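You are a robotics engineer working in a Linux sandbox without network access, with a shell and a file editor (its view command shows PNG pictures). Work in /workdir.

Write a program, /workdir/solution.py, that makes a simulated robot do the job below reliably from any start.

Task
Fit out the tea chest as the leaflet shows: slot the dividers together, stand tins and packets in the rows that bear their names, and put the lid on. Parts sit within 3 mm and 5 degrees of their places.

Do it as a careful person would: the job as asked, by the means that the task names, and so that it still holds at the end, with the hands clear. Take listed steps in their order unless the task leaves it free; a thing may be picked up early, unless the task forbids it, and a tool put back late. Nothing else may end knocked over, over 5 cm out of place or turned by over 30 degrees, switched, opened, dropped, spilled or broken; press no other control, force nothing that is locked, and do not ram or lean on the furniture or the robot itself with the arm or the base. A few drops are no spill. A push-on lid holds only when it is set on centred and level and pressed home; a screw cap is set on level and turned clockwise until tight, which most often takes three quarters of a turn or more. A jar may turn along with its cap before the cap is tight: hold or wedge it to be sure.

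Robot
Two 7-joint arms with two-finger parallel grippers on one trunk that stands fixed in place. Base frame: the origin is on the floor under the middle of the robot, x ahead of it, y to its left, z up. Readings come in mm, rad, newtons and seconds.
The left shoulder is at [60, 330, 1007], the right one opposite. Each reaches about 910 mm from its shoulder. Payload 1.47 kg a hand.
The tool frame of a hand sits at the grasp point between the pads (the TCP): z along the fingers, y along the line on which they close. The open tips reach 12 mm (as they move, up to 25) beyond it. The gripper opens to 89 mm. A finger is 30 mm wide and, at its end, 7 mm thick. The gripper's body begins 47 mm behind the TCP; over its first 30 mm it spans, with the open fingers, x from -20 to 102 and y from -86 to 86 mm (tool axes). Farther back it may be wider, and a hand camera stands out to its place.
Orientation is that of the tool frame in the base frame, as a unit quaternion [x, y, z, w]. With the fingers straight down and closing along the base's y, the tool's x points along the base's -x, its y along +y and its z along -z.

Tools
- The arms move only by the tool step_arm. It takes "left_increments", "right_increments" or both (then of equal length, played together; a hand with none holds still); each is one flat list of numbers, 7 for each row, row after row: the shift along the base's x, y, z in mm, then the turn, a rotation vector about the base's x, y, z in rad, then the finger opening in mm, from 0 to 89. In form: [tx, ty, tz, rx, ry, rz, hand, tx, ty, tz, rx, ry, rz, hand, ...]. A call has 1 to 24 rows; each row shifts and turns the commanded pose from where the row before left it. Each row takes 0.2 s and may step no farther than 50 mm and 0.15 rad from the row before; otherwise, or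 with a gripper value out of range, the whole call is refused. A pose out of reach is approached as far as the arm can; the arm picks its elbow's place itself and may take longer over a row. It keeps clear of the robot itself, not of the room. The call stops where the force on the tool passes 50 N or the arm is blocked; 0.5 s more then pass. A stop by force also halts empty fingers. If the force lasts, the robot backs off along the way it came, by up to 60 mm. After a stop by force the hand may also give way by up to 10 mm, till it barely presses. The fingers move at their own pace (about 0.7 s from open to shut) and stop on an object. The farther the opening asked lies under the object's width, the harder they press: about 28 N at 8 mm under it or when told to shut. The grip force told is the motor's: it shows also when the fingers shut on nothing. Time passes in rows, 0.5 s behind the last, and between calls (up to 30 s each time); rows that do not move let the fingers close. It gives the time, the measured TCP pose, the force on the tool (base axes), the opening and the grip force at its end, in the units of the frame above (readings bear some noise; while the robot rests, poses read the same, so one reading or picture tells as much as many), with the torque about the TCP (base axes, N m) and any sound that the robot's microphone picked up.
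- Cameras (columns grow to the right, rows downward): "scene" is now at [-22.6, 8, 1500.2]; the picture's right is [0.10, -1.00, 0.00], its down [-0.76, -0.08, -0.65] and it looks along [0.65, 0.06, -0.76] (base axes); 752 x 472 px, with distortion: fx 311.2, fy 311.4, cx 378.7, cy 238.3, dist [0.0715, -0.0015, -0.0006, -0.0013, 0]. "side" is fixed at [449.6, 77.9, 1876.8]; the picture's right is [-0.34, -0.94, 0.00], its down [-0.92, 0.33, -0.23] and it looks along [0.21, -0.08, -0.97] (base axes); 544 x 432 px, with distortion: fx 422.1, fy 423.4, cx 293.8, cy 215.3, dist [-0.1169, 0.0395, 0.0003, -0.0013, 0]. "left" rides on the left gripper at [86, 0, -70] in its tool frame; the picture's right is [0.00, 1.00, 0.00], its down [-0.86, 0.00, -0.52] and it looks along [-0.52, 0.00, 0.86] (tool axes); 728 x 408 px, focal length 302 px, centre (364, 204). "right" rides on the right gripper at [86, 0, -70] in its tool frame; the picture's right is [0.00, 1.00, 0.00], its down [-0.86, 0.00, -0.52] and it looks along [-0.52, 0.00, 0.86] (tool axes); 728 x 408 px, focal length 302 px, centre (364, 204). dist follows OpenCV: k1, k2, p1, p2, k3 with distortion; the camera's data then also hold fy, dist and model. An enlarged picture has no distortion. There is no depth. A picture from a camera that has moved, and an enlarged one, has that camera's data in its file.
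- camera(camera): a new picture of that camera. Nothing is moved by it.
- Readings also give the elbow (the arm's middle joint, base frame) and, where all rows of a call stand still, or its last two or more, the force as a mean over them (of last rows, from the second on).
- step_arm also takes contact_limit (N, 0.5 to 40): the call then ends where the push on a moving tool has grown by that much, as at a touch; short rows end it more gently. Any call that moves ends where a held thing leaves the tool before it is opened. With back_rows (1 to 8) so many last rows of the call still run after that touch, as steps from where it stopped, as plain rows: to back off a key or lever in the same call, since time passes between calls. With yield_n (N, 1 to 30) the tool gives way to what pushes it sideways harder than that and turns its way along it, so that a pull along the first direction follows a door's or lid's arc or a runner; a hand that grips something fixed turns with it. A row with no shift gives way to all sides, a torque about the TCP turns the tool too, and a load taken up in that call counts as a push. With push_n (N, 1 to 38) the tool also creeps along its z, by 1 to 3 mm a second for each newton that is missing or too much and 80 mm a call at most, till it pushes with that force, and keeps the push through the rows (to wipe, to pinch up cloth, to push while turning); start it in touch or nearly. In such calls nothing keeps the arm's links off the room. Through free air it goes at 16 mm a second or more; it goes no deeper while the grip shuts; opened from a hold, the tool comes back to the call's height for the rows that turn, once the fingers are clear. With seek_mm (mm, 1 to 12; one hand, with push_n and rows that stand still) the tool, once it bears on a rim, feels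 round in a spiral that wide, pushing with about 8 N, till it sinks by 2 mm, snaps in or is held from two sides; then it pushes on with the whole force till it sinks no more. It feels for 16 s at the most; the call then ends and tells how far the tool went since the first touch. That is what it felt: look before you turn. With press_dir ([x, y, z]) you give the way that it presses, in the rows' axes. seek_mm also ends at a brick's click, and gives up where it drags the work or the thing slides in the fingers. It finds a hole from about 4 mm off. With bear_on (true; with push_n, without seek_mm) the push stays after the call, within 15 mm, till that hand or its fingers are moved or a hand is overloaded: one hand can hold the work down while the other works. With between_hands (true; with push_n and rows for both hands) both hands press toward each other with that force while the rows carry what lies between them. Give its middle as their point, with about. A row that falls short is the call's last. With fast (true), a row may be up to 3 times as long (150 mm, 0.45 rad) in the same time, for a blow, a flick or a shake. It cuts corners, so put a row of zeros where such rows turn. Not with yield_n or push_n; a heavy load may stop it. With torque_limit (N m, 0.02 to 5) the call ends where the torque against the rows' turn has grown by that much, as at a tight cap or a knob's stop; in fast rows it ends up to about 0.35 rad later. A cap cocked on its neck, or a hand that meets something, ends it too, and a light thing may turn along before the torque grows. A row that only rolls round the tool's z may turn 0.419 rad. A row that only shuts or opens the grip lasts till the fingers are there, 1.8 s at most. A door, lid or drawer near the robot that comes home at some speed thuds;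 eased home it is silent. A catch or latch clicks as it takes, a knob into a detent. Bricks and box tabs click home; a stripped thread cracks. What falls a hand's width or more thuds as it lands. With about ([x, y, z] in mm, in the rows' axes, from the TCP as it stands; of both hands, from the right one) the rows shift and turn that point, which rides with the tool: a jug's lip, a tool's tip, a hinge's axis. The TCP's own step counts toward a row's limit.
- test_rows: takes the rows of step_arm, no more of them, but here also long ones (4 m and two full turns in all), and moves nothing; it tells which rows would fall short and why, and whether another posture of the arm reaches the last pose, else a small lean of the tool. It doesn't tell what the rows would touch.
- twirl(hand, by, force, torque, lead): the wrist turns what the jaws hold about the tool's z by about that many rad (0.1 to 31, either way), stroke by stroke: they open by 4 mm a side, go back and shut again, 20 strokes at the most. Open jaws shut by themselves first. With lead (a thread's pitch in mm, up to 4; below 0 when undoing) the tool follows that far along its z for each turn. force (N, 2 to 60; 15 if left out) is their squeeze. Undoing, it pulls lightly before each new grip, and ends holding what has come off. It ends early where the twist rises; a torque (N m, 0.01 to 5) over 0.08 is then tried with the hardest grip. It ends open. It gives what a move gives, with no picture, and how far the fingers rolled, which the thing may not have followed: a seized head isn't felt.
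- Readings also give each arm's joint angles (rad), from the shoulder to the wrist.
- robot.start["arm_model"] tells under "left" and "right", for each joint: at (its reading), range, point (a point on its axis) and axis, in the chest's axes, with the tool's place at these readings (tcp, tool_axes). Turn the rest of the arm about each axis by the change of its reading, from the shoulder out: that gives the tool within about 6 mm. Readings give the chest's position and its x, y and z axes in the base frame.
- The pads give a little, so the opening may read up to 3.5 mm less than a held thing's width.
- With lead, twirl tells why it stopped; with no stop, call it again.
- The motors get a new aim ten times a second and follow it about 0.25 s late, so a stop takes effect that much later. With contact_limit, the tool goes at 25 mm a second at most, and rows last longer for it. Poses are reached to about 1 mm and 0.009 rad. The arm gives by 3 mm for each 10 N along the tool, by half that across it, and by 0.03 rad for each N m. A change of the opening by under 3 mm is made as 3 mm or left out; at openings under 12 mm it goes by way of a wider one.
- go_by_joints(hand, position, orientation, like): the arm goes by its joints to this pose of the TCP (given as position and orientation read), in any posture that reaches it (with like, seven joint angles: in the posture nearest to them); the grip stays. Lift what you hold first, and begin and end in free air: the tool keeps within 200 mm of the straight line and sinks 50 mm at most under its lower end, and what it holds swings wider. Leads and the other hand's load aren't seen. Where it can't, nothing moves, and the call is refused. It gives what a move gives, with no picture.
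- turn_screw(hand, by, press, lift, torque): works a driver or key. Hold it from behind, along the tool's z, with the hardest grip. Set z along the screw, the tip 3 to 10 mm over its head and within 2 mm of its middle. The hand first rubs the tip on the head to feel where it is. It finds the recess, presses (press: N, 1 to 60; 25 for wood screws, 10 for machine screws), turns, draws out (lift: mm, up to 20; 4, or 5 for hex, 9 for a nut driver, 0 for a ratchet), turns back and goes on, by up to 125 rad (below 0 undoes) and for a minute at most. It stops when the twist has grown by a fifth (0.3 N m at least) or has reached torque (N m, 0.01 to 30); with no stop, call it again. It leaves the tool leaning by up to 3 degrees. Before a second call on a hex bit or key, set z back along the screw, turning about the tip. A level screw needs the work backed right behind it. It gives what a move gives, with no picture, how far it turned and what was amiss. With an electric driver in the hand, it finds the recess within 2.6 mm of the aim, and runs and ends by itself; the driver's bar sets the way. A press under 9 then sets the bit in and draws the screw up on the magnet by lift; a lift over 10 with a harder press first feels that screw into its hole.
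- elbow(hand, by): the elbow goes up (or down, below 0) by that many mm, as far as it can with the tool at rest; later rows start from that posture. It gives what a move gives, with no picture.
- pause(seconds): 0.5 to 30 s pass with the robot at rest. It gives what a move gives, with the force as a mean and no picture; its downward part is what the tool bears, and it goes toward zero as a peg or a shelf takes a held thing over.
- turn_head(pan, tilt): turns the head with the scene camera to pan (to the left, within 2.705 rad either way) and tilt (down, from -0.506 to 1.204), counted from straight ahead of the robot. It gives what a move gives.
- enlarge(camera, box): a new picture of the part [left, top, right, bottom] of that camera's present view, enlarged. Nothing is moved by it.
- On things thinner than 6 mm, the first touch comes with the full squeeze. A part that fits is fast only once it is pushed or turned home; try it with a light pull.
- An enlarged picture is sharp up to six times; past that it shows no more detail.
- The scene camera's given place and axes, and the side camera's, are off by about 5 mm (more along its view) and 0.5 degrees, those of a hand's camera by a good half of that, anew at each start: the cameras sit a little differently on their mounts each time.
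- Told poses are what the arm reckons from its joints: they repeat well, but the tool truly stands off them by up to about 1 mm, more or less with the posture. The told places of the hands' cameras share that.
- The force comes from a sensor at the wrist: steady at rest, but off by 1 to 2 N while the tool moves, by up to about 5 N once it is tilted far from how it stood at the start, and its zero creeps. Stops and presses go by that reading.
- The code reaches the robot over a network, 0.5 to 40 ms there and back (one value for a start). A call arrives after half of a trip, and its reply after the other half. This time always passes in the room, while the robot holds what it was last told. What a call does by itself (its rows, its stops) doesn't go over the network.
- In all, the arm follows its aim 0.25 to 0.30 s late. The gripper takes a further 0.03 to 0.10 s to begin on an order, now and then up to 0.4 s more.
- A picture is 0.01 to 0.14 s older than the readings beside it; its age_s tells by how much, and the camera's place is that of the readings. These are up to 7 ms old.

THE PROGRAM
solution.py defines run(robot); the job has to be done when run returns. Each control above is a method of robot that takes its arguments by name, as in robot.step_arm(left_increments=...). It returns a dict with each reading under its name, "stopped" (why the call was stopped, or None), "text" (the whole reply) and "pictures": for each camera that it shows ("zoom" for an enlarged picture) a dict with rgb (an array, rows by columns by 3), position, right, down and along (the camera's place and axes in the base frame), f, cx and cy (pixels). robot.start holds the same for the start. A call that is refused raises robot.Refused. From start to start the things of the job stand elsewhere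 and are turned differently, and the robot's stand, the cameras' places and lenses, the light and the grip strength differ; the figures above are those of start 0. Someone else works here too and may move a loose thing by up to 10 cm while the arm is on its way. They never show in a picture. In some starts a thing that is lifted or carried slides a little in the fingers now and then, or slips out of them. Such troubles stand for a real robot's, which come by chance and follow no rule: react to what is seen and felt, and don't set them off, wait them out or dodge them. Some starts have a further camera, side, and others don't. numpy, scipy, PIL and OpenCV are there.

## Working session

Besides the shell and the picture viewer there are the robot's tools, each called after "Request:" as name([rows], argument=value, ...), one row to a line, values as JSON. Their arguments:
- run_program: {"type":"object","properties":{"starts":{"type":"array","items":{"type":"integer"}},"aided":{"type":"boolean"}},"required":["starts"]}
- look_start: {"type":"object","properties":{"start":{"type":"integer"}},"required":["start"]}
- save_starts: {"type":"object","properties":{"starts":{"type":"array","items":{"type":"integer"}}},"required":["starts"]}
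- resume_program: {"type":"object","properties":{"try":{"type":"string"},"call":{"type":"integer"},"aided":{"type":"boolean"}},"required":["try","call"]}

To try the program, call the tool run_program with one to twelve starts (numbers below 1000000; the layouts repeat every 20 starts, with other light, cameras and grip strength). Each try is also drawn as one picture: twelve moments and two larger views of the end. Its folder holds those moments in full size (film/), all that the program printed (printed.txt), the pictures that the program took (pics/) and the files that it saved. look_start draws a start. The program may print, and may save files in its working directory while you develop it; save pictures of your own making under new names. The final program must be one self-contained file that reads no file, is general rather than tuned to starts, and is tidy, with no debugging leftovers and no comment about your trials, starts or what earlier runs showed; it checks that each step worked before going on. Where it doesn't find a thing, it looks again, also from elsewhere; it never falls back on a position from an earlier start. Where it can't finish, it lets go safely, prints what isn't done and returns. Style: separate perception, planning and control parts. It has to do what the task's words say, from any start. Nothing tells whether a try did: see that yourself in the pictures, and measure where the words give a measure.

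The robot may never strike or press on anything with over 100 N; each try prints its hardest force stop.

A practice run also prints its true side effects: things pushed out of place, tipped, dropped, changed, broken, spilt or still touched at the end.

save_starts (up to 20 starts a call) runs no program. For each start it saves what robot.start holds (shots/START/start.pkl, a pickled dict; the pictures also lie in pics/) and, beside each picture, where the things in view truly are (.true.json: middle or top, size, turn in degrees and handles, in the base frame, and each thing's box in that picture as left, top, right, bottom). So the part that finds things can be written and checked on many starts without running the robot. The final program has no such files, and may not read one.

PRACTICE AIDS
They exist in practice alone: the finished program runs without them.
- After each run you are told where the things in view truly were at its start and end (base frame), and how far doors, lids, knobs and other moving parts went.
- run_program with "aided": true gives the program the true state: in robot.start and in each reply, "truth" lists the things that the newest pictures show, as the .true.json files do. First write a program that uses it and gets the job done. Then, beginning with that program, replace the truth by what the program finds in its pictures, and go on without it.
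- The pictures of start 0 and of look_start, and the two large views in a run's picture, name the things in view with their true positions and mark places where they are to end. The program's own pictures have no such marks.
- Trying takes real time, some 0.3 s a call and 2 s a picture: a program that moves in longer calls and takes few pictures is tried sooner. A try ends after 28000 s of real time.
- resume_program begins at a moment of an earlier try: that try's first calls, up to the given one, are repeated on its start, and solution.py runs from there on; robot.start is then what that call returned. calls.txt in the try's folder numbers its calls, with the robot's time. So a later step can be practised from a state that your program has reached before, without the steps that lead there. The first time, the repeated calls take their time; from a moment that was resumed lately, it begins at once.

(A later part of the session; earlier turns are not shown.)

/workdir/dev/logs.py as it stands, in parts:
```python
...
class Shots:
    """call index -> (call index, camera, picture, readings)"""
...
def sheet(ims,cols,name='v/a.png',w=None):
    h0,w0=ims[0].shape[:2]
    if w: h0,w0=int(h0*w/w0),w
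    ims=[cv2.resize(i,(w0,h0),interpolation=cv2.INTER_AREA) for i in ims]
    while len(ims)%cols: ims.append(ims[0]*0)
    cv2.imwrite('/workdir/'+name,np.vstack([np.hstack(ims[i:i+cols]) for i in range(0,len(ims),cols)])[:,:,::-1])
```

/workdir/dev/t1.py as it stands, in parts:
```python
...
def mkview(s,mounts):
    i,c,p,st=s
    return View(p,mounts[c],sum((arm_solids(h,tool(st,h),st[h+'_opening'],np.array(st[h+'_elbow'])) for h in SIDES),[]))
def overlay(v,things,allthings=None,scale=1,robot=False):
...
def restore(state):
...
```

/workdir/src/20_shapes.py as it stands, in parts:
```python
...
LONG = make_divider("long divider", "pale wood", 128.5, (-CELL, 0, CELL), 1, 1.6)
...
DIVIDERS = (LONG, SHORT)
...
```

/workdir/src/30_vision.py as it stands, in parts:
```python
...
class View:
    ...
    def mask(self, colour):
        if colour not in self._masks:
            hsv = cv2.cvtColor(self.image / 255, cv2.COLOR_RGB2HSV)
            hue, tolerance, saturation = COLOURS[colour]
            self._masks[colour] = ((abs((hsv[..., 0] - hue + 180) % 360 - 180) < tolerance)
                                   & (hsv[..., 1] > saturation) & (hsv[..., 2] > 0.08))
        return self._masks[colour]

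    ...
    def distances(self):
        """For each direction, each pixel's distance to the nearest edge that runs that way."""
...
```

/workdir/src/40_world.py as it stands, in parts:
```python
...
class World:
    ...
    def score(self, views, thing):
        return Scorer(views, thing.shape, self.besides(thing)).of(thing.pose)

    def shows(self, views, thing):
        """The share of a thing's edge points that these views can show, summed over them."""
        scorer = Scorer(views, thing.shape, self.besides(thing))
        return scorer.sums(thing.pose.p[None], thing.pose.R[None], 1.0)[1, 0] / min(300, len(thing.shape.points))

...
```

Request:
run_program(starts=[1,2,3,4,102,103,104,105,106,107], aided=true)

```text
start 1: the program ran to its end; ended at 601 s after 473 calls; force stops 0; side effects: none; picture: runs/012_start1/film.png
truly, at the start (base frame, mm): milk tin middle [769.0, -160.0, 752.0], turned -90.0 degrees; milk tin middle [684.0, -312.0, 752.0], turned -90.0 degrees; milk tin middle [599.0, -160.0, 752.0], turned -90.0 degrees; cocoa tin middle [769.0, -236.0, 754.0], turned -90.0 degrees; cocoa tin middle [684.0, -388.0, 754.0], turned -90.0 degrees; cocoa tin middle [599.0, -236.0, 754.0], turned -90.0 degrees; tea packet middle [769.0, -312.0, 753.0], turned -90.0 degrees; tea packet middle [684.0, -160.0, 753.0], turned -90.0 degrees; tea packet middle [599.0, -312.0, 753.0], turned -90.0 degrees; sugar packet middle [769.0, -388.0, 753.0], turned -90.0 degrees; sugar packet middle [684.0, -236.0, 753.0], turned -90.0 degrees; sugar packet middle [599.0, -388.0, 753.0], turned -90.0 degrees; long divider middle [819.0, 40.0, 742.0], turned -90.0 degrees; long divider middle [859.0, 40.0, 742.0], turned -90.0 degrees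; short divider middle [558.0, 345.0, 742.0], turned -90.0 degrees; short divider middle [594.0, 345.0, 742.0], turned -90.0 degrees
truly, at the end (base frame, mm): milk tin middle [670.0, 140.0, 760.0], turned -90.0 degrees; milk tin middle [604.0, 139.0, 760.0], turned -90.0 degrees; milk tin middle [735.0, 138.0, 760.0], turned -90.0 degrees; cocoa tin middle [737.0, 72.0, 762.0], turned -90.0 degrees; cocoa tin middle [603.0, 73.0, 762.0], turned -90.0 degrees; cocoa tin middle [670.0, 73.0, 762.0], turned -90.0 degrees; tea packet middle [603.0, 7.0, 761.0], turned -90.0 degrees; tea packet middle [736.0, 7.0, 761.0], turned -90.0 degrees; tea packet middle [669.0, 7.0, 761.0], turned -90.0 degrees; sugar packet middle [603.0, -59.0, 761.0], turned -90.0 degrees; sugar packet middle [736.0, -59.0, 761.0], turned -90.0 degrees; sugar packet middle [669.0, -59.0, 761.0], turned -90.0 degrees; long divider middle [636.0, 40.0, 750.0], turned -90.0 degrees; long divider middle [702.0, 39.0, 750.0], turned -90.0 degrees; short divider middle [669.0, 40.0, 750.0], turned 180.0 degrees; short divider middle [669.0, -26.0, 750.0], turned -180.0 degrees
Looking again: the tea packet is not where it was.
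The tea chest is fitted out.
calls 474 pics 98 cpu 62 sim 601.4

start 2: the program ran to its end; ended at 586 s after 467 calls; force stops 0; side effects: none; picture: runs/012_start2/film.png
truly, at the start (base frame, mm): milk tin middle [769.0, -160.0, 752.0], turned -90.0 degrees; milk tin middle [684.0, -312.0, 752.0], turned -90.0 degrees; milk tin middle [599.0, -160.0, 752.0], turned -90.0 degrees; cocoa tin middle [769.0, -236.0, 754.0], turned -90.0 degrees; cocoa tin middle [684.0, -388.0, 754.0], turned -90.0 degrees; cocoa tin middle [599.0, -236.0, 754.0], turned -90.0 degrees; tea packet middle [769.0, -312.0, 753.0], turned -90.0 degrees; tea packet middle [684.0, -160.0, 753.0], turned -90.0 degrees; tea packet middle [599.0, -312.0, 753.0], turned -90.0 degrees; sugar packet middle [769.0, -388.0, 753.0], turned -90.0 degrees; sugar packet middle [684.0, -236.0, 753.0], turned -90.0 degrees; sugar packet middle [599.0, -388.0, 753.0], turned -90.0 degrees; long divider middle [819.0, 40.0, 742.0], turned -90.0 degrees; long divider middle [859.0, 40.0, 742.0], turned -90.0 degrees; short divider middle [558.0, 345.0, 742.0], turned -90.0 degrees; short divider middle [594.0, 345.0, 742.0], turned -90.0 degrees
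truly, at the end (base frame, mm): milk tin middle [670.0, 139.0, 760.0], turned -90.0 degrees; milk tin middle [604.0, 140.0, 760.0], turned -95.0 degrees; milk tin middle [736.0, 139.0, 760.0], turned -90.0 degrees; cocoa tin middle [736.0, 73.0, 762.0], turned -91.0 degrees; cocoa tin middle [603.0, 73.0, 762.0], turned -90.0 degrees; cocoa tin middle [669.0, 74.0, 762.0], turned -90.0 degrees; tea packet middle [604.0, 7.0, 761.0], turned -90.0 degrees; tea packet middle [736.0, 7.0, 761.0], turned -90.0 degrees; tea packet middle [669.0, 8.0, 761.0], turned -90.0 degrees; sugar packet middle [604.0, -59.0, 761.0], turned -90.0 degrees; sugar packet middle [736.0, -59.0, 761.0], turned -90.0 degrees; sugar packet middle [669.0, -59.0, 761.0], turned -90.0 degrees; long divider middle [637.0, 40.0, 750.0], turned -90.0 degrees; long divider middle [702.0, 40.0, 750.0], turned -90.0 degrees; short divider middle [670.0, 40.0, 750.0], turned 180.0 degrees; short divider middle [670.0, -26.0, 750.0], turned 180.0 degrees
Looking again: the sugar packet slipped out of the fingers.
The tea chest is fitted out.
calls 468 pics 98 cpu 63 sim 585.6

start 3: the program ran to its end; ended at 589 s after 473 calls; force stops 0; side effects: none; picture: runs/012_start3/film.png
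truly, at the start (base frame, mm): milk tin middle [769.0, -160.0, 752.0], turned -90.0 degrees; milk tin middle [684.0, -312.0, 752.0], turned -90.0 degrees; milk tin middle [599.0, -160.0, 752.0], turned -90.0 degrees; cocoa tin middle [769.0, -236.0, 754.0], turned -90.0 degrees; cocoa tin middle [684.0, -388.0, 754.0], turned -90.0 degrees; cocoa tin middle [599.0, -236.0, 754.0], turned -90.0 degrees; tea packet middle [769.0, -312.0, 753.0], turned -90.0 degrees; tea packet middle [684.0, -160.0, 753.0], turned -90.0 degrees; tea packet middle [599.0, -312.0, 753.0], turned -90.0 degrees; sugar packet middle [769.0, -388.0, 753.0], turned -90.0 degrees; sugar packet middle [684.0, -236.0, 753.0], turned -90.0 degrees; sugar packet middle [599.0, -388.0, 753.0], turned -90.0 degrees; long divider middle [819.0, 40.0, 742.0], turned -90.0 degrees; long divider middle [859.0, 40.0, 742.0], turned -90.0 degrees; short divider middle [558.0, 345.0, 742.0], turned -90.0 degrees; short divider middle [594.0, 345.0, 742.0], turned -90.0 degrees
truly, at the end (base frame, mm): milk tin middle [670.0, 139.0, 760.0], turned -90.0 degrees; milk tin middle [602.0, 139.0, 760.0], turned -90.0 degrees; milk tin middle [735.0, 139.0, 760.0], turned -91.0 degrees; cocoa tin middle [736.0, 73.0, 762.0], turned -91.0 degrees; cocoa tin middle [603.0, 73.0, 762.0], turned -90.0 degrees; cocoa tin middle [669.0, 73.0, 762.0], turned -95.0 degrees; tea packet middle [603.0, 6.0, 761.0], turned -90.0 degrees; tea packet middle [736.0, 7.0, 761.0], turned -90.0 degrees; tea packet middle [670.0, 6.0, 761.0], turned -90.0 degrees; sugar packet middle [603.0, -60.0, 761.0], turned -90.0 degrees; sugar packet middle [735.0, -59.0, 761.0], turned -90.0 degrees; sugar packet middle [669.0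, -60.0, 761.0], turned -90.0 degrees; long divider middle [636.0, 39.0, 750.0], turned -90.0 degrees; long divider middle [702.0, 40.0, 750.0], turned -90.0 degrees; short divider middle [669.0, 39.0, 750.0], turned -180.0 degrees; short divider middle [670.0, -26.0, 750.0], turned -180.0 degrees
Looking again: the sugar packet slipped out of the fingers.
The tea chest is fitted out.
calls 474 pics 98 cpu 63 sim 588.8

start 4: the program ran to its end; ended at 584 s after 463 calls; force stops 0; side effects: none; picture: runs/012_start4/film.png
truly, at the start (base frame, mm): milk tin middle [769.0, -160.0, 752.0], turned -90.0 degrees; milk tin middle [684.0, -312.0, 752.0], turned -90.0 degrees; milk tin middle [599.0, -160.0, 752.0], turned -90.0 degrees; cocoa tin middle [769.0, -236.0, 754.0], turned -90.0 degrees; cocoa tin middle [684.0, -388.0, 754.0], turned -90.0 degrees; cocoa tin middle [599.0, -236.0, 754.0], turned -90.0 degrees; tea packet middle [769.0, -312.0, 753.0], turned -90.0 degrees; tea packet middle [684.0, -160.0, 753.0], turned -90.0 degrees; tea packet middle [599.0, -312.0, 753.0], turned -90.0 degrees; sugar packet middle [769.0, -388.0, 753.0], turned -90.0 degrees; sugar packet middle [684.0, -236.0, 753.0], turned -90.0 degrees; sugar packet middle [599.0, -388.0, 753.0], turned -90.0 degrees; long divider middle [819.0, 40.0, 742.0], turned -90.0 degrees; long divider middle [859.0, 40.0, 742.0], turned -90.0 degrees; short divider middle [558.0, 345.0, 742.0], turned -90.0 degrees; short divider middle [594.0, 345.0, 742.0], turned -90.0 degrees
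truly, at the end (base frame, mm): milk tin middle [668.0, 140.0, 760.0], turned -89.0 degrees; milk tin middle [603.0, 139.0, 760.0], turned -90.0 degrees; milk tin middle [735.0, 138.0, 760.0], turned -90.0 degrees; cocoa tin middle [737.0, 73.0, 762.0], turned -89.0 degrees; cocoa tin middle [603.0, 74.0, 762.0], turned -95.0 degrees; cocoa tin middle [669.0, 74.0, 762.0], turned -90.0 degrees; tea packet middle [604.0, 7.0, 761.0], turned -90.0 degrees; tea packet middle [736.0, 7.0, 761.0], turned -90.0 degrees; tea packet middle [671.0, 6.0, 761.0], turned -90.0 degrees; sugar packet middle [604.0, -59.0, 761.0], turned -90.0 degrees; sugar packet middle [736.0, -58.0, 761.0], turned 180.0 degrees; sugar packet middle [670.0, -59.0, 761.0], turned -90.0 degrees; long divider middle [637.0, 39.0, 750.0], turned 90.0 degrees; long divider middle [703.0, 40.0, 750.0], turned -90.0 degrees; short divider middle [670.0, 40.0, 750.0], turned -179.0 degrees; short divider middle [670.0, -26.0, 750.0], turned -180.0 degrees
The tea chest is fitted out.
calls 464 pics 94 cpu 58 sim 583.6

start 102: the program ran to its end; ended at 594 s after 478 calls; force stops 0; side effects: none; picture: runs/012_start102/film.png
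truly, at the start (base frame, mm): milk tin middle [769.0, -160.0, 752.0], turned -90.0 degrees; milk tin middle [684.0, -312.0, 752.0], turned -90.0 degrees; milk tin middle [599.0, -160.0, 752.0], turned -90.0 degrees; cocoa tin middle [769.0, -236.0, 754.0], turned -90.0 degrees; cocoa tin middle [684.0, -388.0, 754.0], turned -90.0 degrees; cocoa tin middle [599.0, -236.0, 754.0], turned -90.0 degrees; tea packet middle [769.0, -312.0, 753.0], turned -90.0 degrees; tea packet middle [684.0, -160.0, 753.0], turned -90.0 degrees; tea packet middle [599.0, -312.0, 753.0], turned -90.0 degrees; sugar packet middle [769.0, -388.0, 753.0], turned -90.0 degrees; sugar packet middle [684.0, -236.0, 753.0], turned -90.0 degrees; sugar packet middle [599.0, -388.0, 753.0], turned -90.0 degrees; long divider middle [819.0, 40.0, 742.0], turned -90.0 degrees; long divider middle [859.0, 40.0, 742.0], turned -90.0 degrees; short divider middle [558.0, 345.0, 742.0], turned -90.0 degrees; short divider middle [594.0, 345.0, 742.0], turned -90.0 degrees
truly, at the end (base frame, mm): milk tin middle [669.0, 139.0, 760.0], turned -90.0 degrees; milk tin middle [604.0, 140.0, 760.0], turned -90.0 degrees; milk tin middle [736.0, 140.0, 760.0], turned -90.0 degrees; cocoa tin middle [736.0, 73.0, 762.0], turned -90.0 degrees; cocoa tin middle [603.0, 73.0, 762.0], turned -90.0 degrees; cocoa tin middle [668.0, 73.0, 762.0], turned -90.0 degrees; tea packet middle [603.0, 7.0, 761.0], turned -90.0 degrees; tea packet middle [735.0, 8.0, 761.0], turned -90.0 degrees; tea packet middle [670.0, 6.0, 761.0], turned -90.0 degrees; sugar packet middle [604.0, -59.0, 761.0], turned -90.0 degrees; sugar packet middle [737.0, -59.0, 761.0], turned -90.0 degrees; sugar packet middle [669.0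, -59.0, 761.0], turned -90.0 degrees; long divider middle [636.0, 40.0, 750.0], turned 90.0 degrees; long divider middle [702.0, 40.0, 750.0], turned -90.0 degrees; short divider middle [670.0, 39.0, 750.0], turned -180.0 degrees; short divider middle [670.0, -27.0, 750.0], turned -180.0 degrees
The tea chest is fitted out.
calls 479 pics 94 cpu 59 sim 594.3

start 103: the program ran to its end; ended at 595 s after 473 calls; force stops 0; side effects: none; picture: runs/012_start103/film.png
truly, at the start (base frame, mm): milk tin middle [769.0, -160.0, 752.0], turned -90.0 degrees; milk tin middle [684.0, -312.0, 752.0], turned -90.0 degrees; milk tin middle [599.0, -160.0, 752.0], turned -90.0 degrees; cocoa tin middle [769.0, -236.0, 754.0], turned -90.0 degrees; cocoa tin middle [684.0, -388.0, 754.0], turned -90.0 degrees; cocoa tin middle [599.0, -236.0, 754.0], turned -90.0 degrees; tea packet middle [769.0, -312.0, 753.0], turned -90.0 degrees; tea packet middle [684.0, -160.0, 753.0], turned -90.0 degrees; tea packet middle [599.0, -312.0, 753.0], turned -90.0 degrees; sugar packet middle [769.0, -388.0, 753.0], turned -90.0 degrees; sugar packet middle [684.0, -236.0, 753.0], turned -90.0 degrees; sugar packet middle [599.0, -388.0, 753.0], turned -90.0 degrees; long divider middle [819.0, 40.0, 742.0], turned -90.0 degrees; long divider middle [859.0, 40.0, 742.0], turned -90.0 degrees; short divider middle [558.0, 345.0, 742.0], turned -90.0 degrees; short divider middle [594.0, 345.0, 742.0], turned -90.0 degrees
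truly, at the end (base frame, mm): milk tin middle [669.0, 139.0, 760.0], turned -90.0 degrees; milk tin middle [604.0, 139.0, 760.0], turned -90.0 degrees; milk tin middle [737.0, 138.0, 760.0], turned -90.0 degrees; cocoa tin middle [735.0, 72.0, 762.0], turned -90.0 degrees; cocoa tin middle [603.0, 72.0, 762.0], turned -90.0 degrees; cocoa tin middle [670.0, 72.0, 762.0], turned -90.0 degrees; tea packet middle [604.0, 7.0, 761.0], turned -91.0 degrees; tea packet middle [736.0, 6.0, 761.0], turned -90.0 degrees; tea packet middle [670.0, 7.0, 761.0], turned -90.0 degrees; sugar packet middle [604.0, -60.0, 761.0], turned -90.0 degrees; sugar packet middle [735.0, -59.0, 761.0], turned 180.0 degrees; sugar packet middle [669.0, -59.0, 761.0], turned -90.0 degrees; long divider middle [637.0, 39.0, 750.0], turned -90.0 degrees; long divider middle [703.0, 39.0, 750.0], turned -90.0 degrees; short divider middle [670.0, 39.0, 750.0], turned 180.0 degrees; short divider middle [670.0, -26.0, 750.0], turned 180.0 degrees
Looking again: the sugar packet is not where it was.
The tea chest is fitted out.
calls 474 pics 98 cpu 62 sim 595.3

start 104: the program ran to its end; ended at 578 s after 469 calls; force stops 0; side effects: none; picture: runs/012_start104/film.png
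truly, at the start (base frame, mm): milk tin middle [769.0, -160.0, 752.0], turned -90.0 degrees; milk tin middle [684.0, -312.0, 752.0], turned -90.0 degrees; milk tin middle [599.0, -160.0, 752.0], turned -90.0 degrees; cocoa tin middle [769.0, -236.0, 754.0], turned -90.0 degrees; cocoa tin middle [684.0, -388.0, 754.0], turned -90.0 degrees; cocoa tin middle [599.0, -236.0, 754.0], turned -90.0 degrees; tea packet middle [769.0, -312.0, 753.0], turned -90.0 degrees; tea packet middle [684.0, -160.0, 753.0], turned -90.0 degrees; tea packet middle [599.0, -312.0, 753.0], turned -90.0 degrees; sugar packet middle [769.0, -388.0, 753.0], turned -90.0 degrees; sugar packet middle [684.0, -236.0, 753.0], turned -90.0 degrees; sugar packet middle [599.0, -388.0, 753.0], turned -90.0 degrees; long divider middle [819.0, 40.0, 742.0], turned -90.0 degrees; long divider middle [859.0, 40.0, 742.0], turned -90.0 degrees; short divider middle [558.0, 345.0, 742.0], turned -90.0 degrees; short divider middle [594.0, 345.0, 742.0], turned -90.0 degrees
truly, at the end (base frame, mm): milk tin middle [670.0, 140.0, 760.0], turned -90.0 degrees; milk tin middle [603.0, 139.0, 760.0], turned -90.0 degrees; milk tin middle [736.0, 140.0, 760.0], turned -90.0 degrees; cocoa tin middle [736.0, 73.0, 762.0], turned -89.0 degrees; cocoa tin middle [603.0, 73.0, 762.0], turned -90.0 degrees; cocoa tin middle [670.0, 74.0, 762.0], turned -90.0 degrees; tea packet middle [603.0, 7.0, 761.0], turned -90.0 degrees; tea packet middle [736.0, 7.0, 761.0], turned -89.0 degrees; tea packet middle [670.0, 7.0, 761.0], turned -90.0 degrees; sugar packet middle [603.0, -60.0, 761.0], turned -90.0 degrees; sugar packet middle [736.0, -59.0, 761.0], turned -90.0 degrees; sugar packet middle [669.0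, -59.0, 761.0], turned -90.0 degrees; long divider middle [636.0, 40.0, 750.0], turned -90.0 degrees; long divider middle [702.0, 40.0, 750.0], turned -90.0 degrees; short divider middle [670.0, 40.0, 750.0], turned -180.0 degrees; short divider middle [669.0, -26.0, 750.0], turned 180.0 degrees
The tea chest is fitted out.
calls 470 pics 94 cpu 58 sim 577.6

start 105: the program ran to its end; ended at 184 s after 117 calls; force stops 0; side effects: none; picture: runs/012_start105/film.png
truly, at the start (base frame, mm): milk tin middle [769.0, -160.0, 752.0], turned -90.0 degrees; milk tin middle [684.0, -312.0, 752.0], turned -90.0 degrees; milk tin middle [599.0, -160.0, 752.0], turned -90.0 degrees; cocoa tin middle [769.0, -236.0, 754.0], turned -90.0 degrees; cocoa tin middle [684.0, -388.0, 754.0], turned -90.0 degrees; cocoa tin middle [599.0, -236.0, 754.0], turned -90.0 degrees; tea packet middle [769.0, -312.0, 753.0], turned -90.0 degrees; tea packet middle [684.0, -160.0, 753.0], turned -90.0 degrees; tea packet middle [599.0, -312.0, 753.0], turned -90.0 degrees; sugar packet middle [769.0, -388.0, 753.0], turned -90.0 degrees; sugar packet middle [684.0, -236.0, 753.0], turned -90.0 degrees; sugar packet middle [599.0, -388.0, 753.0], turned -90.0 degrees; long divider middle [819.0, 40.0, 742.0], turned -90.0 degrees; long divider middle [859.0, 40.0, 742.0], turned -90.0 degrees; short divider middle [558.0, 345.0, 742.0], turned -90.0 degrees; short divider middle [594.0, 345.0, 742.0], turned -90.0 degrees
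truly, at the end (base frame, mm): milk tin middle [769.0, -160.0, 752.0], turned -90.0 degrees; milk tin middle [684.0, -312.0, 752.0], turned -90.0 degrees; milk tin middle [599.0, -160.0, 752.0], turned -90.0 degrees; cocoa tin middle [769.0, -236.0, 754.0], turned -90.0 degrees; cocoa tin middle [684.0, -388.0, 754.0], turned -90.0 degrees; cocoa tin middle [599.0, -236.0, 754.0], turned -90.0 degrees; tea packet middle [769.0, -312.0, 753.0], turned -90.0 degrees; tea packet middle [684.0, -160.0, 753.0], turned -90.0 degrees; tea packet middle [599.0, -312.0, 753.0], turned -90.0 degrees; sugar packet middle [769.0, -388.0, 753.0], turned -90.0 degrees; sugar packet middle [684.0, -236.0, 753.0], turned -90.0 degrees; sugar packet middle [599.0, -388.0, 753.0], turned -90.0 degrees; long divider middle [636.0, 39.0, 750.0], turned 90.0 degrees; long divider middle [859.0, 40.0, 742.0], turned -90.0 degrees; short divider middle [558.0, 345.0, 742.0], turned -90.0 degrees; short divider middle [594.0, 345.0, 742.0], turned -90.0 degrees
Looking again: the long divider is not where it was.
Looking again: the long divider is not where it was.
Looking again: the long divider is not where it was.
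Looking again: the long divider is not where it was.
Looking again: the long divider is not where it was.
Not done: long divider, short divider, short divider, short divider, milk tin, milk tin, milk tin, cocoa tin, cocoa tin, cocoa tin, tea packet, tea packet, tea packet, sugar packet, sugar packet, sugar packet, lid.
calls 118 pics 37 cpu 44 sim 183.9

start 106: the program ran to its end; ended at 598 s after 474 calls; force stops 0; side effects: none; picture: runs/012_start106/film.png
truly, at the start (base frame, mm): milk tin middle [769.0, -160.0, 752.0], turned -90.0 degrees; milk tin middle [684.0, -312.0, 752.0], turned -90.0 degrees; milk tin middle [599.0, -160.0, 752.0], turned -90.0 degrees; cocoa tin middle [769.0, -236.0, 754.0], turned -90.0 degrees; cocoa tin middle [684.0, -388.0, 754.0], turned -90.0 degrees; cocoa tin middle [599.0, -236.0, 754.0], turned -90.0 degrees; tea packet middle [769.0, -312.0, 753.0], turned -90.0 degrees; tea packet middle [684.0, -160.0, 753.0], turned -90.0 degrees; tea packet middle [599.0, -312.0, 753.0], turned -90.0 degrees; sugar packet middle [769.0, -388.0, 753.0], turned -90.0 degrees; sugar packet middle [684.0, -236.0, 753.0], turned -90.0 degrees; sugar packet middle [599.0, -388.0, 753.0], turned -90.0 degrees; long divider middle [819.0, 40.0, 742.0], turned -90.0 degrees; long divider middle [859.0, 40.0, 742.0], turned -90.0 degrees; short divider middle [558.0, 345.0, 742.0], turned -90.0 degrees; short divider middle [594.0, 345.0, 742.0], turned -90.0 degrees
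truly, at the end (base frame, mm): milk tin middle [670.0, 139.0, 760.0], turned -90.0 degrees; milk tin middle [603.0, 139.0, 760.0], turned -90.0 degrees; milk tin middle [736.0, 140.0, 760.0], turned -90.0 degrees; cocoa tin middle [736.0, 74.0, 762.0], turned -90.0 degrees; cocoa tin middle [603.0, 74.0, 762.0], turned -91.0 degrees; cocoa tin middle [669.0, 73.0, 762.0], turned -90.0 degrees; tea packet middle [603.0, 7.0, 761.0], turned -90.0 degrees; tea packet middle [736.0, 7.0, 761.0], turned -90.0 degrees; tea packet middle [670.0, 6.0, 761.0], turned -90.0 degrees; sugar packet middle [603.0, -59.0, 761.0], turned -90.0 degrees; sugar packet middle [736.0, -60.0, 761.0], turned -90.0 degrees; sugar packet middle [669.0, -59.0, 761.0], turned -90.0 degrees; long divider middle [636.0, 40.0, 750.0], turned -90.0 degrees; long divider middle [702.0, 40.0, 750.0], turned -90.0 degrees; short divider middle [670.0, 40.0, 750.0], turned 180.0 degrees; short divider middle [669.0, -26.0, 750.0], turned 180.0 degrees
Looking again: no long divider is at hand.
The tea chest is fitted out.
calls 475 pics 97 cpu 64 sim 598.2

start 107: the program ran to its end; ended at 627 s after 490 calls; force stops 0; side effects: none; picture: runs/012_start107/film.png
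truly, at the start (base frame, mm): milk tin middle [769.0, -160.0, 752.0], turned -90.0 degrees; milk tin middle [684.0, -312.0, 752.0], turned -90.0 degrees; milk tin middle [599.0, -160.0, 752.0], turned -90.0 degrees; cocoa tin middle [769.0, -236.0, 754.0], turned -90.0 degrees; cocoa tin middle [684.0, -388.0, 754.0], turned -90.0 degrees; cocoa tin middle [599.0, -236.0, 754.0], turned -90.0 degrees; tea packet middle [769.0, -312.0, 753.0], turned -90.0 degrees; tea packet middle [684.0, -160.0, 753.0], turned -90.0 degrees; tea packet middle [599.0, -312.0, 753.0], turned -90.0 degrees; sugar packet middle [769.0, -388.0, 753.0], turned -90.0 degrees; sugar packet middle [684.0, -236.0, 753.0], turned -90.0 degrees; sugar packet middle [599.0, -388.0, 753.0], turned -90.0 degrees; long divider middle [819.0, 40.0, 742.0], turned -90.0 degrees; long divider middle [859.0, 40.0, 742.0], turned -90.0 degrees; short divider middle [558.0, 345.0, 742.0], turned -90.0 degrees; short divider middle [594.0, 345.0, 742.0], turned -90.0 degrees
truly, at the end (base frame, mm): milk tin middle [670.0, 138.0, 760.0], turned -90.0 degrees; milk tin middle [603.0, 139.0, 760.0], turned -90.0 degrees; milk tin middle [736.0, 138.0, 760.0], turned -90.0 degrees; cocoa tin middle [735.0, 74.0, 762.0], turned -90.0 degrees; cocoa tin middle [603.0, 73.0, 762.0], turned -90.0 degrees; cocoa tin middle [669.0, 73.0, 762.0], turned -91.0 degrees; tea packet middle [604.0, 7.0, 761.0], turned -90.0 degrees; tea packet middle [736.0, 6.0, 761.0], turned -90.0 degrees; tea packet middle [669.0, 6.0, 761.0], turned -90.0 degrees; sugar packet middle [604.0, -60.0, 761.0], turned -90.0 degrees; sugar packet middle [735.0, -59.0, 761.0], turned -90.0 degrees; sugar packet middle [669.0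, -59.0, 761.0], turned -90.0 degrees; long divider middle [637.0, 39.0, 750.0], turned 90.0 degrees; long divider middle [703.0, 39.0, 750.0], turned -90.0 degrees; short divider middle [670.0, 39.0, 750.0], turned -180.0 degrees; short divider middle [669.0, -27.0, 750.0], turned 180.0 degrees
Looking again: the milk tin is not where it was.
Looking again: the cocoa tin slipped out of the fingers.
Looking again: the sugar packet slipped out of the fingers.
The tea chest is fitted out.
calls 491 pics 106 cpu 70 sim 626.6
```

```bash
cd /workdir; for r in runs/012*; do echo $r; grep -E "TROUBLE|REFUSED" $r/notes.txt | cut -c1-150; done
```

```text
runs/012_start1
[355] TROUBLE the tea packet is not where it was
runs/012_start102
runs/012_start103
[388] TROUBLE the sugar packet is not where it was
runs/012_start104
runs/012_start105
[25] TROUBLE the long divider is not where it was
[86] TROUBLE the long divider is not where it was
[95] TROUBLE the long divider is not where it was
[103] TROUBLE the long divider is not where it was
[111] TROUBLE the long divider is not where it was
runs/012_start106
[74] TROUBLE no long divider is at hand
runs/012_start107
[266] TROUBLE the milk tin is not where it was
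[319] TROUBLE the cocoa tin slipped out of the fingers
[414] TROUBLE the sugar packet slipped out of the fingers
runs/012_start2
[404] TROUBLE the sugar packet slipped out of the fingers
runs/012_start3
[385] TROUBLE the sugar packet slipped out of the fingers
runs/012_start4
```

```bash
cd /workdir; ./nt 012_start105 20 26 | grep -E "long|SURV|TROU|FILL|calib|l t" | cut -c1-170; echo ...; ./nt 012_start105 84 96 | grep -E "long|SURV|TROU|FILL|l t"| cut -c1-170; echo; ./nt 012_start106 20 78 | grep -E "long d|SURV|TROU|FILL|appro" | cut -c1-170
```

```text
[20] calibrate 5 [669.7 39. 727.7] yaw 0.1 up [0. 0.] [(array([4.1, 0.4, -11.1]), array([-0.7, -11.7, 9.4])), (array([0.7, -1.1, -3.3]), array([-1.4, 1.1, -5.8])), (array
[20] SURVEY
[23] track long d n3 0.77 [819.7 39.2 741.7] yaw -89.8 up [-0. -0.] d [0.1 -0.5 0. ] [0. -0. 0.] | [-0.7 0.8 0.3] yaw -90.0 tilt 0
[23] track long d n3 0.70 [859.7 39.3 741.7] yaw -89.8 up [-0. -0.] d [0.1 -0.4 0. ] [0. -0. 0.1] | [-0.7 0.7 0.3] yaw -90.0 tilt 0
[23] track long d n3 0.33 [782.3 35.4 741.7] yaw 90.7 up [0. 0.] d [0. 0. 0.] [0. 0. 0.] | [36.7 4.6 0.3] yaw -90.0 tilt 0
[23] track long d n3 0.49 [819.9 -27.3 741.7] yaw -89.8 up [0. 0.] d [0. 0. 0.] [0. 0. 0.] | no truth near
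[23] track long d n3 0.50 [819.5 106.1 741.7] yaw -89.9 up [0. 0.] d [0. 0. 0.] [0. 0. 0.] | no truth near
[23] track long d n3 0.30 [780.8 51.1 741.7] yaw -90.1 up [0. 0.] d [0. 0. 0.] [0. 0. 0.] | [38.2 -11.1 0.3] yaw -90.0 tilt 0
[23] track long d n3 0.77 [819.7 39.2 741.7] yaw -89.8 up [-0. -0.] d [-0. 13.8 0. ] [0. -0. -0.1] | [-0.7 0.8 0.3] yaw -90.0 tilt 0
[23] SURVEYED missing [] cpu 18
[23] FILL long divider [-33. 0. 22.] cpu 18
[24] l t53 n17 [371.7 -369. -204. ] -> [802.1 51.1 796.1] F [0.3 0.1 -0.2] op 18.0 
[25] track long d n1 0.44 [819.7 39.2 741.7] yaw -89.8 up [0. 0.] d [0. 0. 0.] [0. 0. 0.] | [-0.7 0.8 0.3] yaw -90.0 tilt 0
[25] TROUBLE the long divider is not where it was
[26] l t57 n17 [-372.1 368.9 203.9] -> [429.6 419.9 999.9] F [0.3 0.2 -0.2] op 18.0 
...
[85] l t127 n30 [196.1 24.4 -6.9] -> [830.8 49.9 797.9] F [0.1 0.1 -0.4] op 22.8 
[86] track long d n1 0.15 [859.7 39.3 741.7] yaw -89.8 up [0. 0.] d [0. 0. 0.] [0. 0. 0.] | [-0.7 0.7 0.3] yaw -90.0 tilt 0
[86] TROUBLE the long divider is not where it was
[87] l t131 n18 [-400.8 370.1 202.1] -> [430.7 420.4 1000.5] F [0. -0.1 0. ] op 22.8 
[90] SURVEY
[93] track long d n3 0.74 [859.7 39.3 741.7] yaw -89.8 up [-0. -0.] d [-0. -0.1 0. ] [0. -0. -0.] | [-0.7 0.7 0.3] yaw -90.0 tilt 0
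[93] SURVEYED missing [] cpu 30
[93] FILL long divider [33. 0. 22.] cpu 30
[94] l t145 n16 [402.1 -367.9 -203.4] -> [831.7 51.4 798.5] F [-0.3 0.2 0.8] op 22.8 
[95] track long d n1 0.24 [859.7 39.3 741.7] yaw -89.8 up [0. 0.] d [0. 0. 0.] [0. 0. 0.] | [-0.7 0.7 0.3] yaw -90.0 tilt 0
[95] TROUBLE the long divider is not where it was
[96] l t150 n18 [-401.7 368.6 201.5] -> [430.5 419.4 998.5] F [-0.2 0. -0.1] op 22.8 

[20] SURVEY
[23] track long d n3 0.72 [818.8 39.1 741.4] yaw 89.9 up [-0. 0.] d [-0.2 0.3 0. ] [-0. -0. 0.2] | [0.2 0.9 0.6] yaw -90.0 tilt 0
[23] track long d n3 0.49 [858.7 40. 741.4] yaw -90.0 up [0. 0.] d [0. 0. 0.] [0. 0. 0.] | [0.3 -0. 0.6] yaw -90.0 tilt 0
[23] track long d n3 0.45 [818.7 -27.7 741.4] yaw -90.1 up [0. 0.] d [0. 0. 0.] [0. 0. 0.] | no truth near
[23] track long d n3 0.73 [818.8 39.1 741.4] yaw 89.9 up [-0. 0.] d [-0.6 16.8 0. ] [-0. -0. 0.2] | [0.2 0.9 0.6] yaw -90.0 tilt 0
[23] track long d n3 0.31 [783.2 36. 741.4] yaw 88.7 up [0. 0.] d [0. 0. 0.] [0. 0. 0.] | [35.8 4. 0.6] yaw -90.0 tilt 0
[23] track long d n3 0.73 [818.8 39.1 741.4] yaw 89.9 up [-0. 0.] d [-0.3 -14.7 0. ] [-0. -0. -0.] | [0.2 0.9 0.6] yaw -90.0 tilt 0
[23] track long d n3 0.44 [819.1 105.7 741.4] yaw -90.2 up [0. 0.] d [0. 0. 0.] [0. 0. 0.] | no truth near
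[23] SURVEYED missing ['long divider'] cpu 17
[23] FILL long divider [-33. 0. 22.] cpu 17
[25] track long d n1 0.79 [819.7 40.1 741.6] yaw 90.0 up [-0. -0.] d [0.9 0.9 0.2] [0. -0. 0.1] | [-0.7 -0.1 0.4] yaw -90.0 tilt 0
[25] approach True
[42] track long d n3 0.77 [636.1 39.7 794.5] yaw 90.3 up [-0.3 -5.4] d [1.1 0.6 1.4] [0.4 -5.2 0. ] | [-0.1 0.3 0.5] yaw -90.0 tilt 5
[74] track long d n3 0.79 [636.5 39.6 749.9] yaw 90.0 up [-1.4 -0. ] d [0.1 0. -0.1] [-1.4 -0. 0. ] | [-0.5 0.4 0.1] yaw -90.0 tilt 0
[74] FILLED misfit [0.0]
[74] FILL long divider [33. 0. 22.] cpu 20
[74] TROUBLE no long divider is at hand
[78] SURVEY
```

View /workdir/runs/012_start107/film.png

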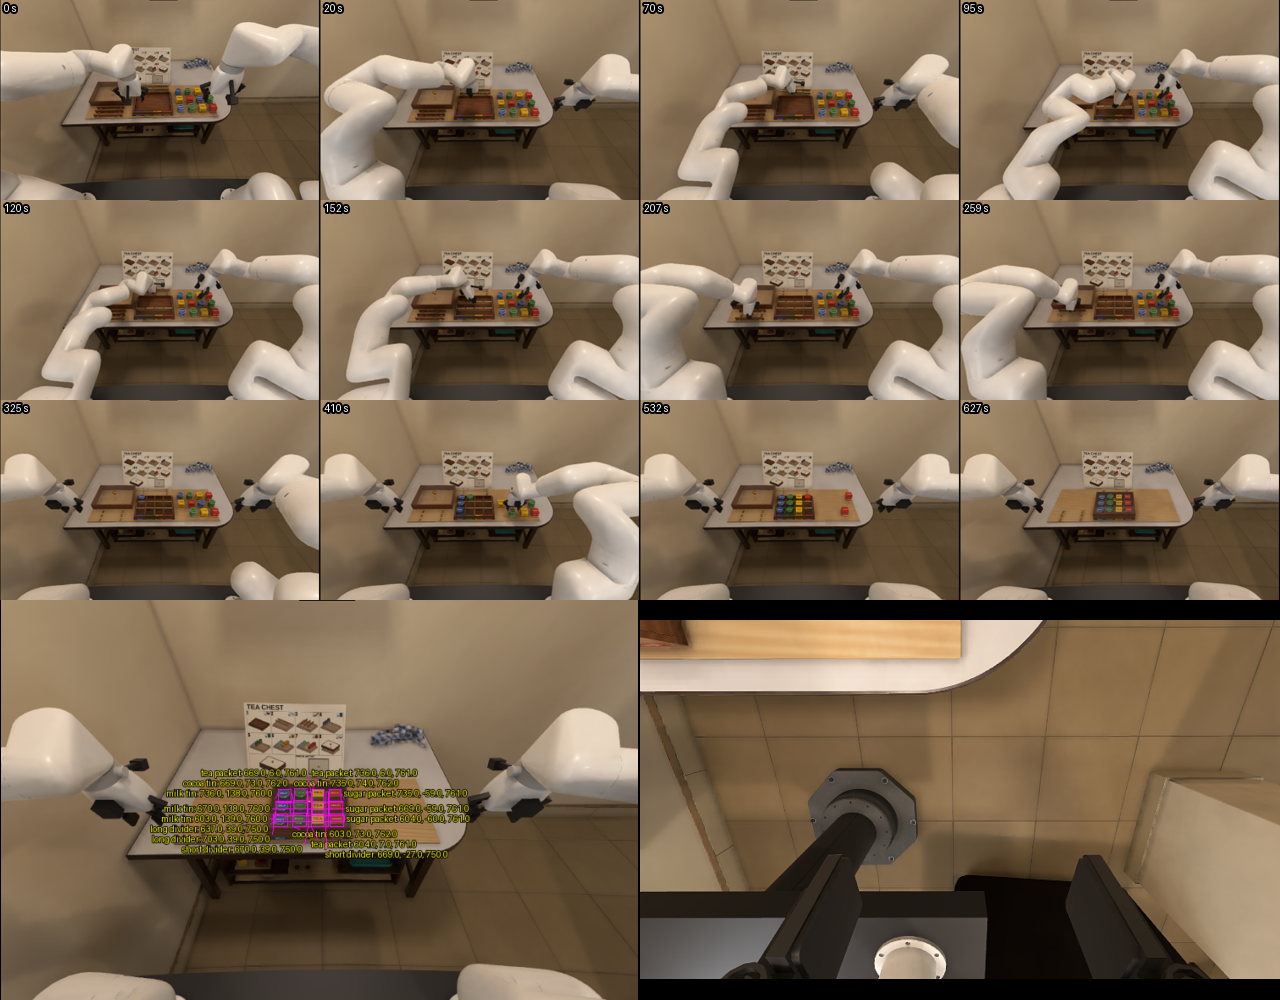

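```bash
cd /workdir; cat > dev/t10.py <<'E'
exec(open('/workdir/dev/t1.py').read())
ims=[]
for a in sys.argv[1:]:
    run,c=a.split(':'); c=int(c); S=Shots(run)
    W,m=restore(S.log[c][2]['state']); v=mkview(S[c],m)
    print([ (t.shape.name[:5],round(W.score([v],t),2)) for t in W.things if t.shape in DIVIDERS and W.shows([v],t)>.1], np.mean(v.mask('pale wood')))
    ims+= [overlay(v,[t for t in W.things if t.shape is LONG],W.things,1), np.dstack([np.uint8(v.distances.min(0)==0)*255,np.uint8(v.mask('pale wood'))*120,np.uint8(v.distances.min(0)==0)*255])]
sheet(ims,2)
E
python3 dev/t10.py 012_start105:25 012_start105:86 012_start104:25
```

```text
[('long ', 0.5), ('long ', 0.29)] 0.0366603372118078
[('long ', 0.11)] 0.01621754471019177
[] 0.3656492291741796
```

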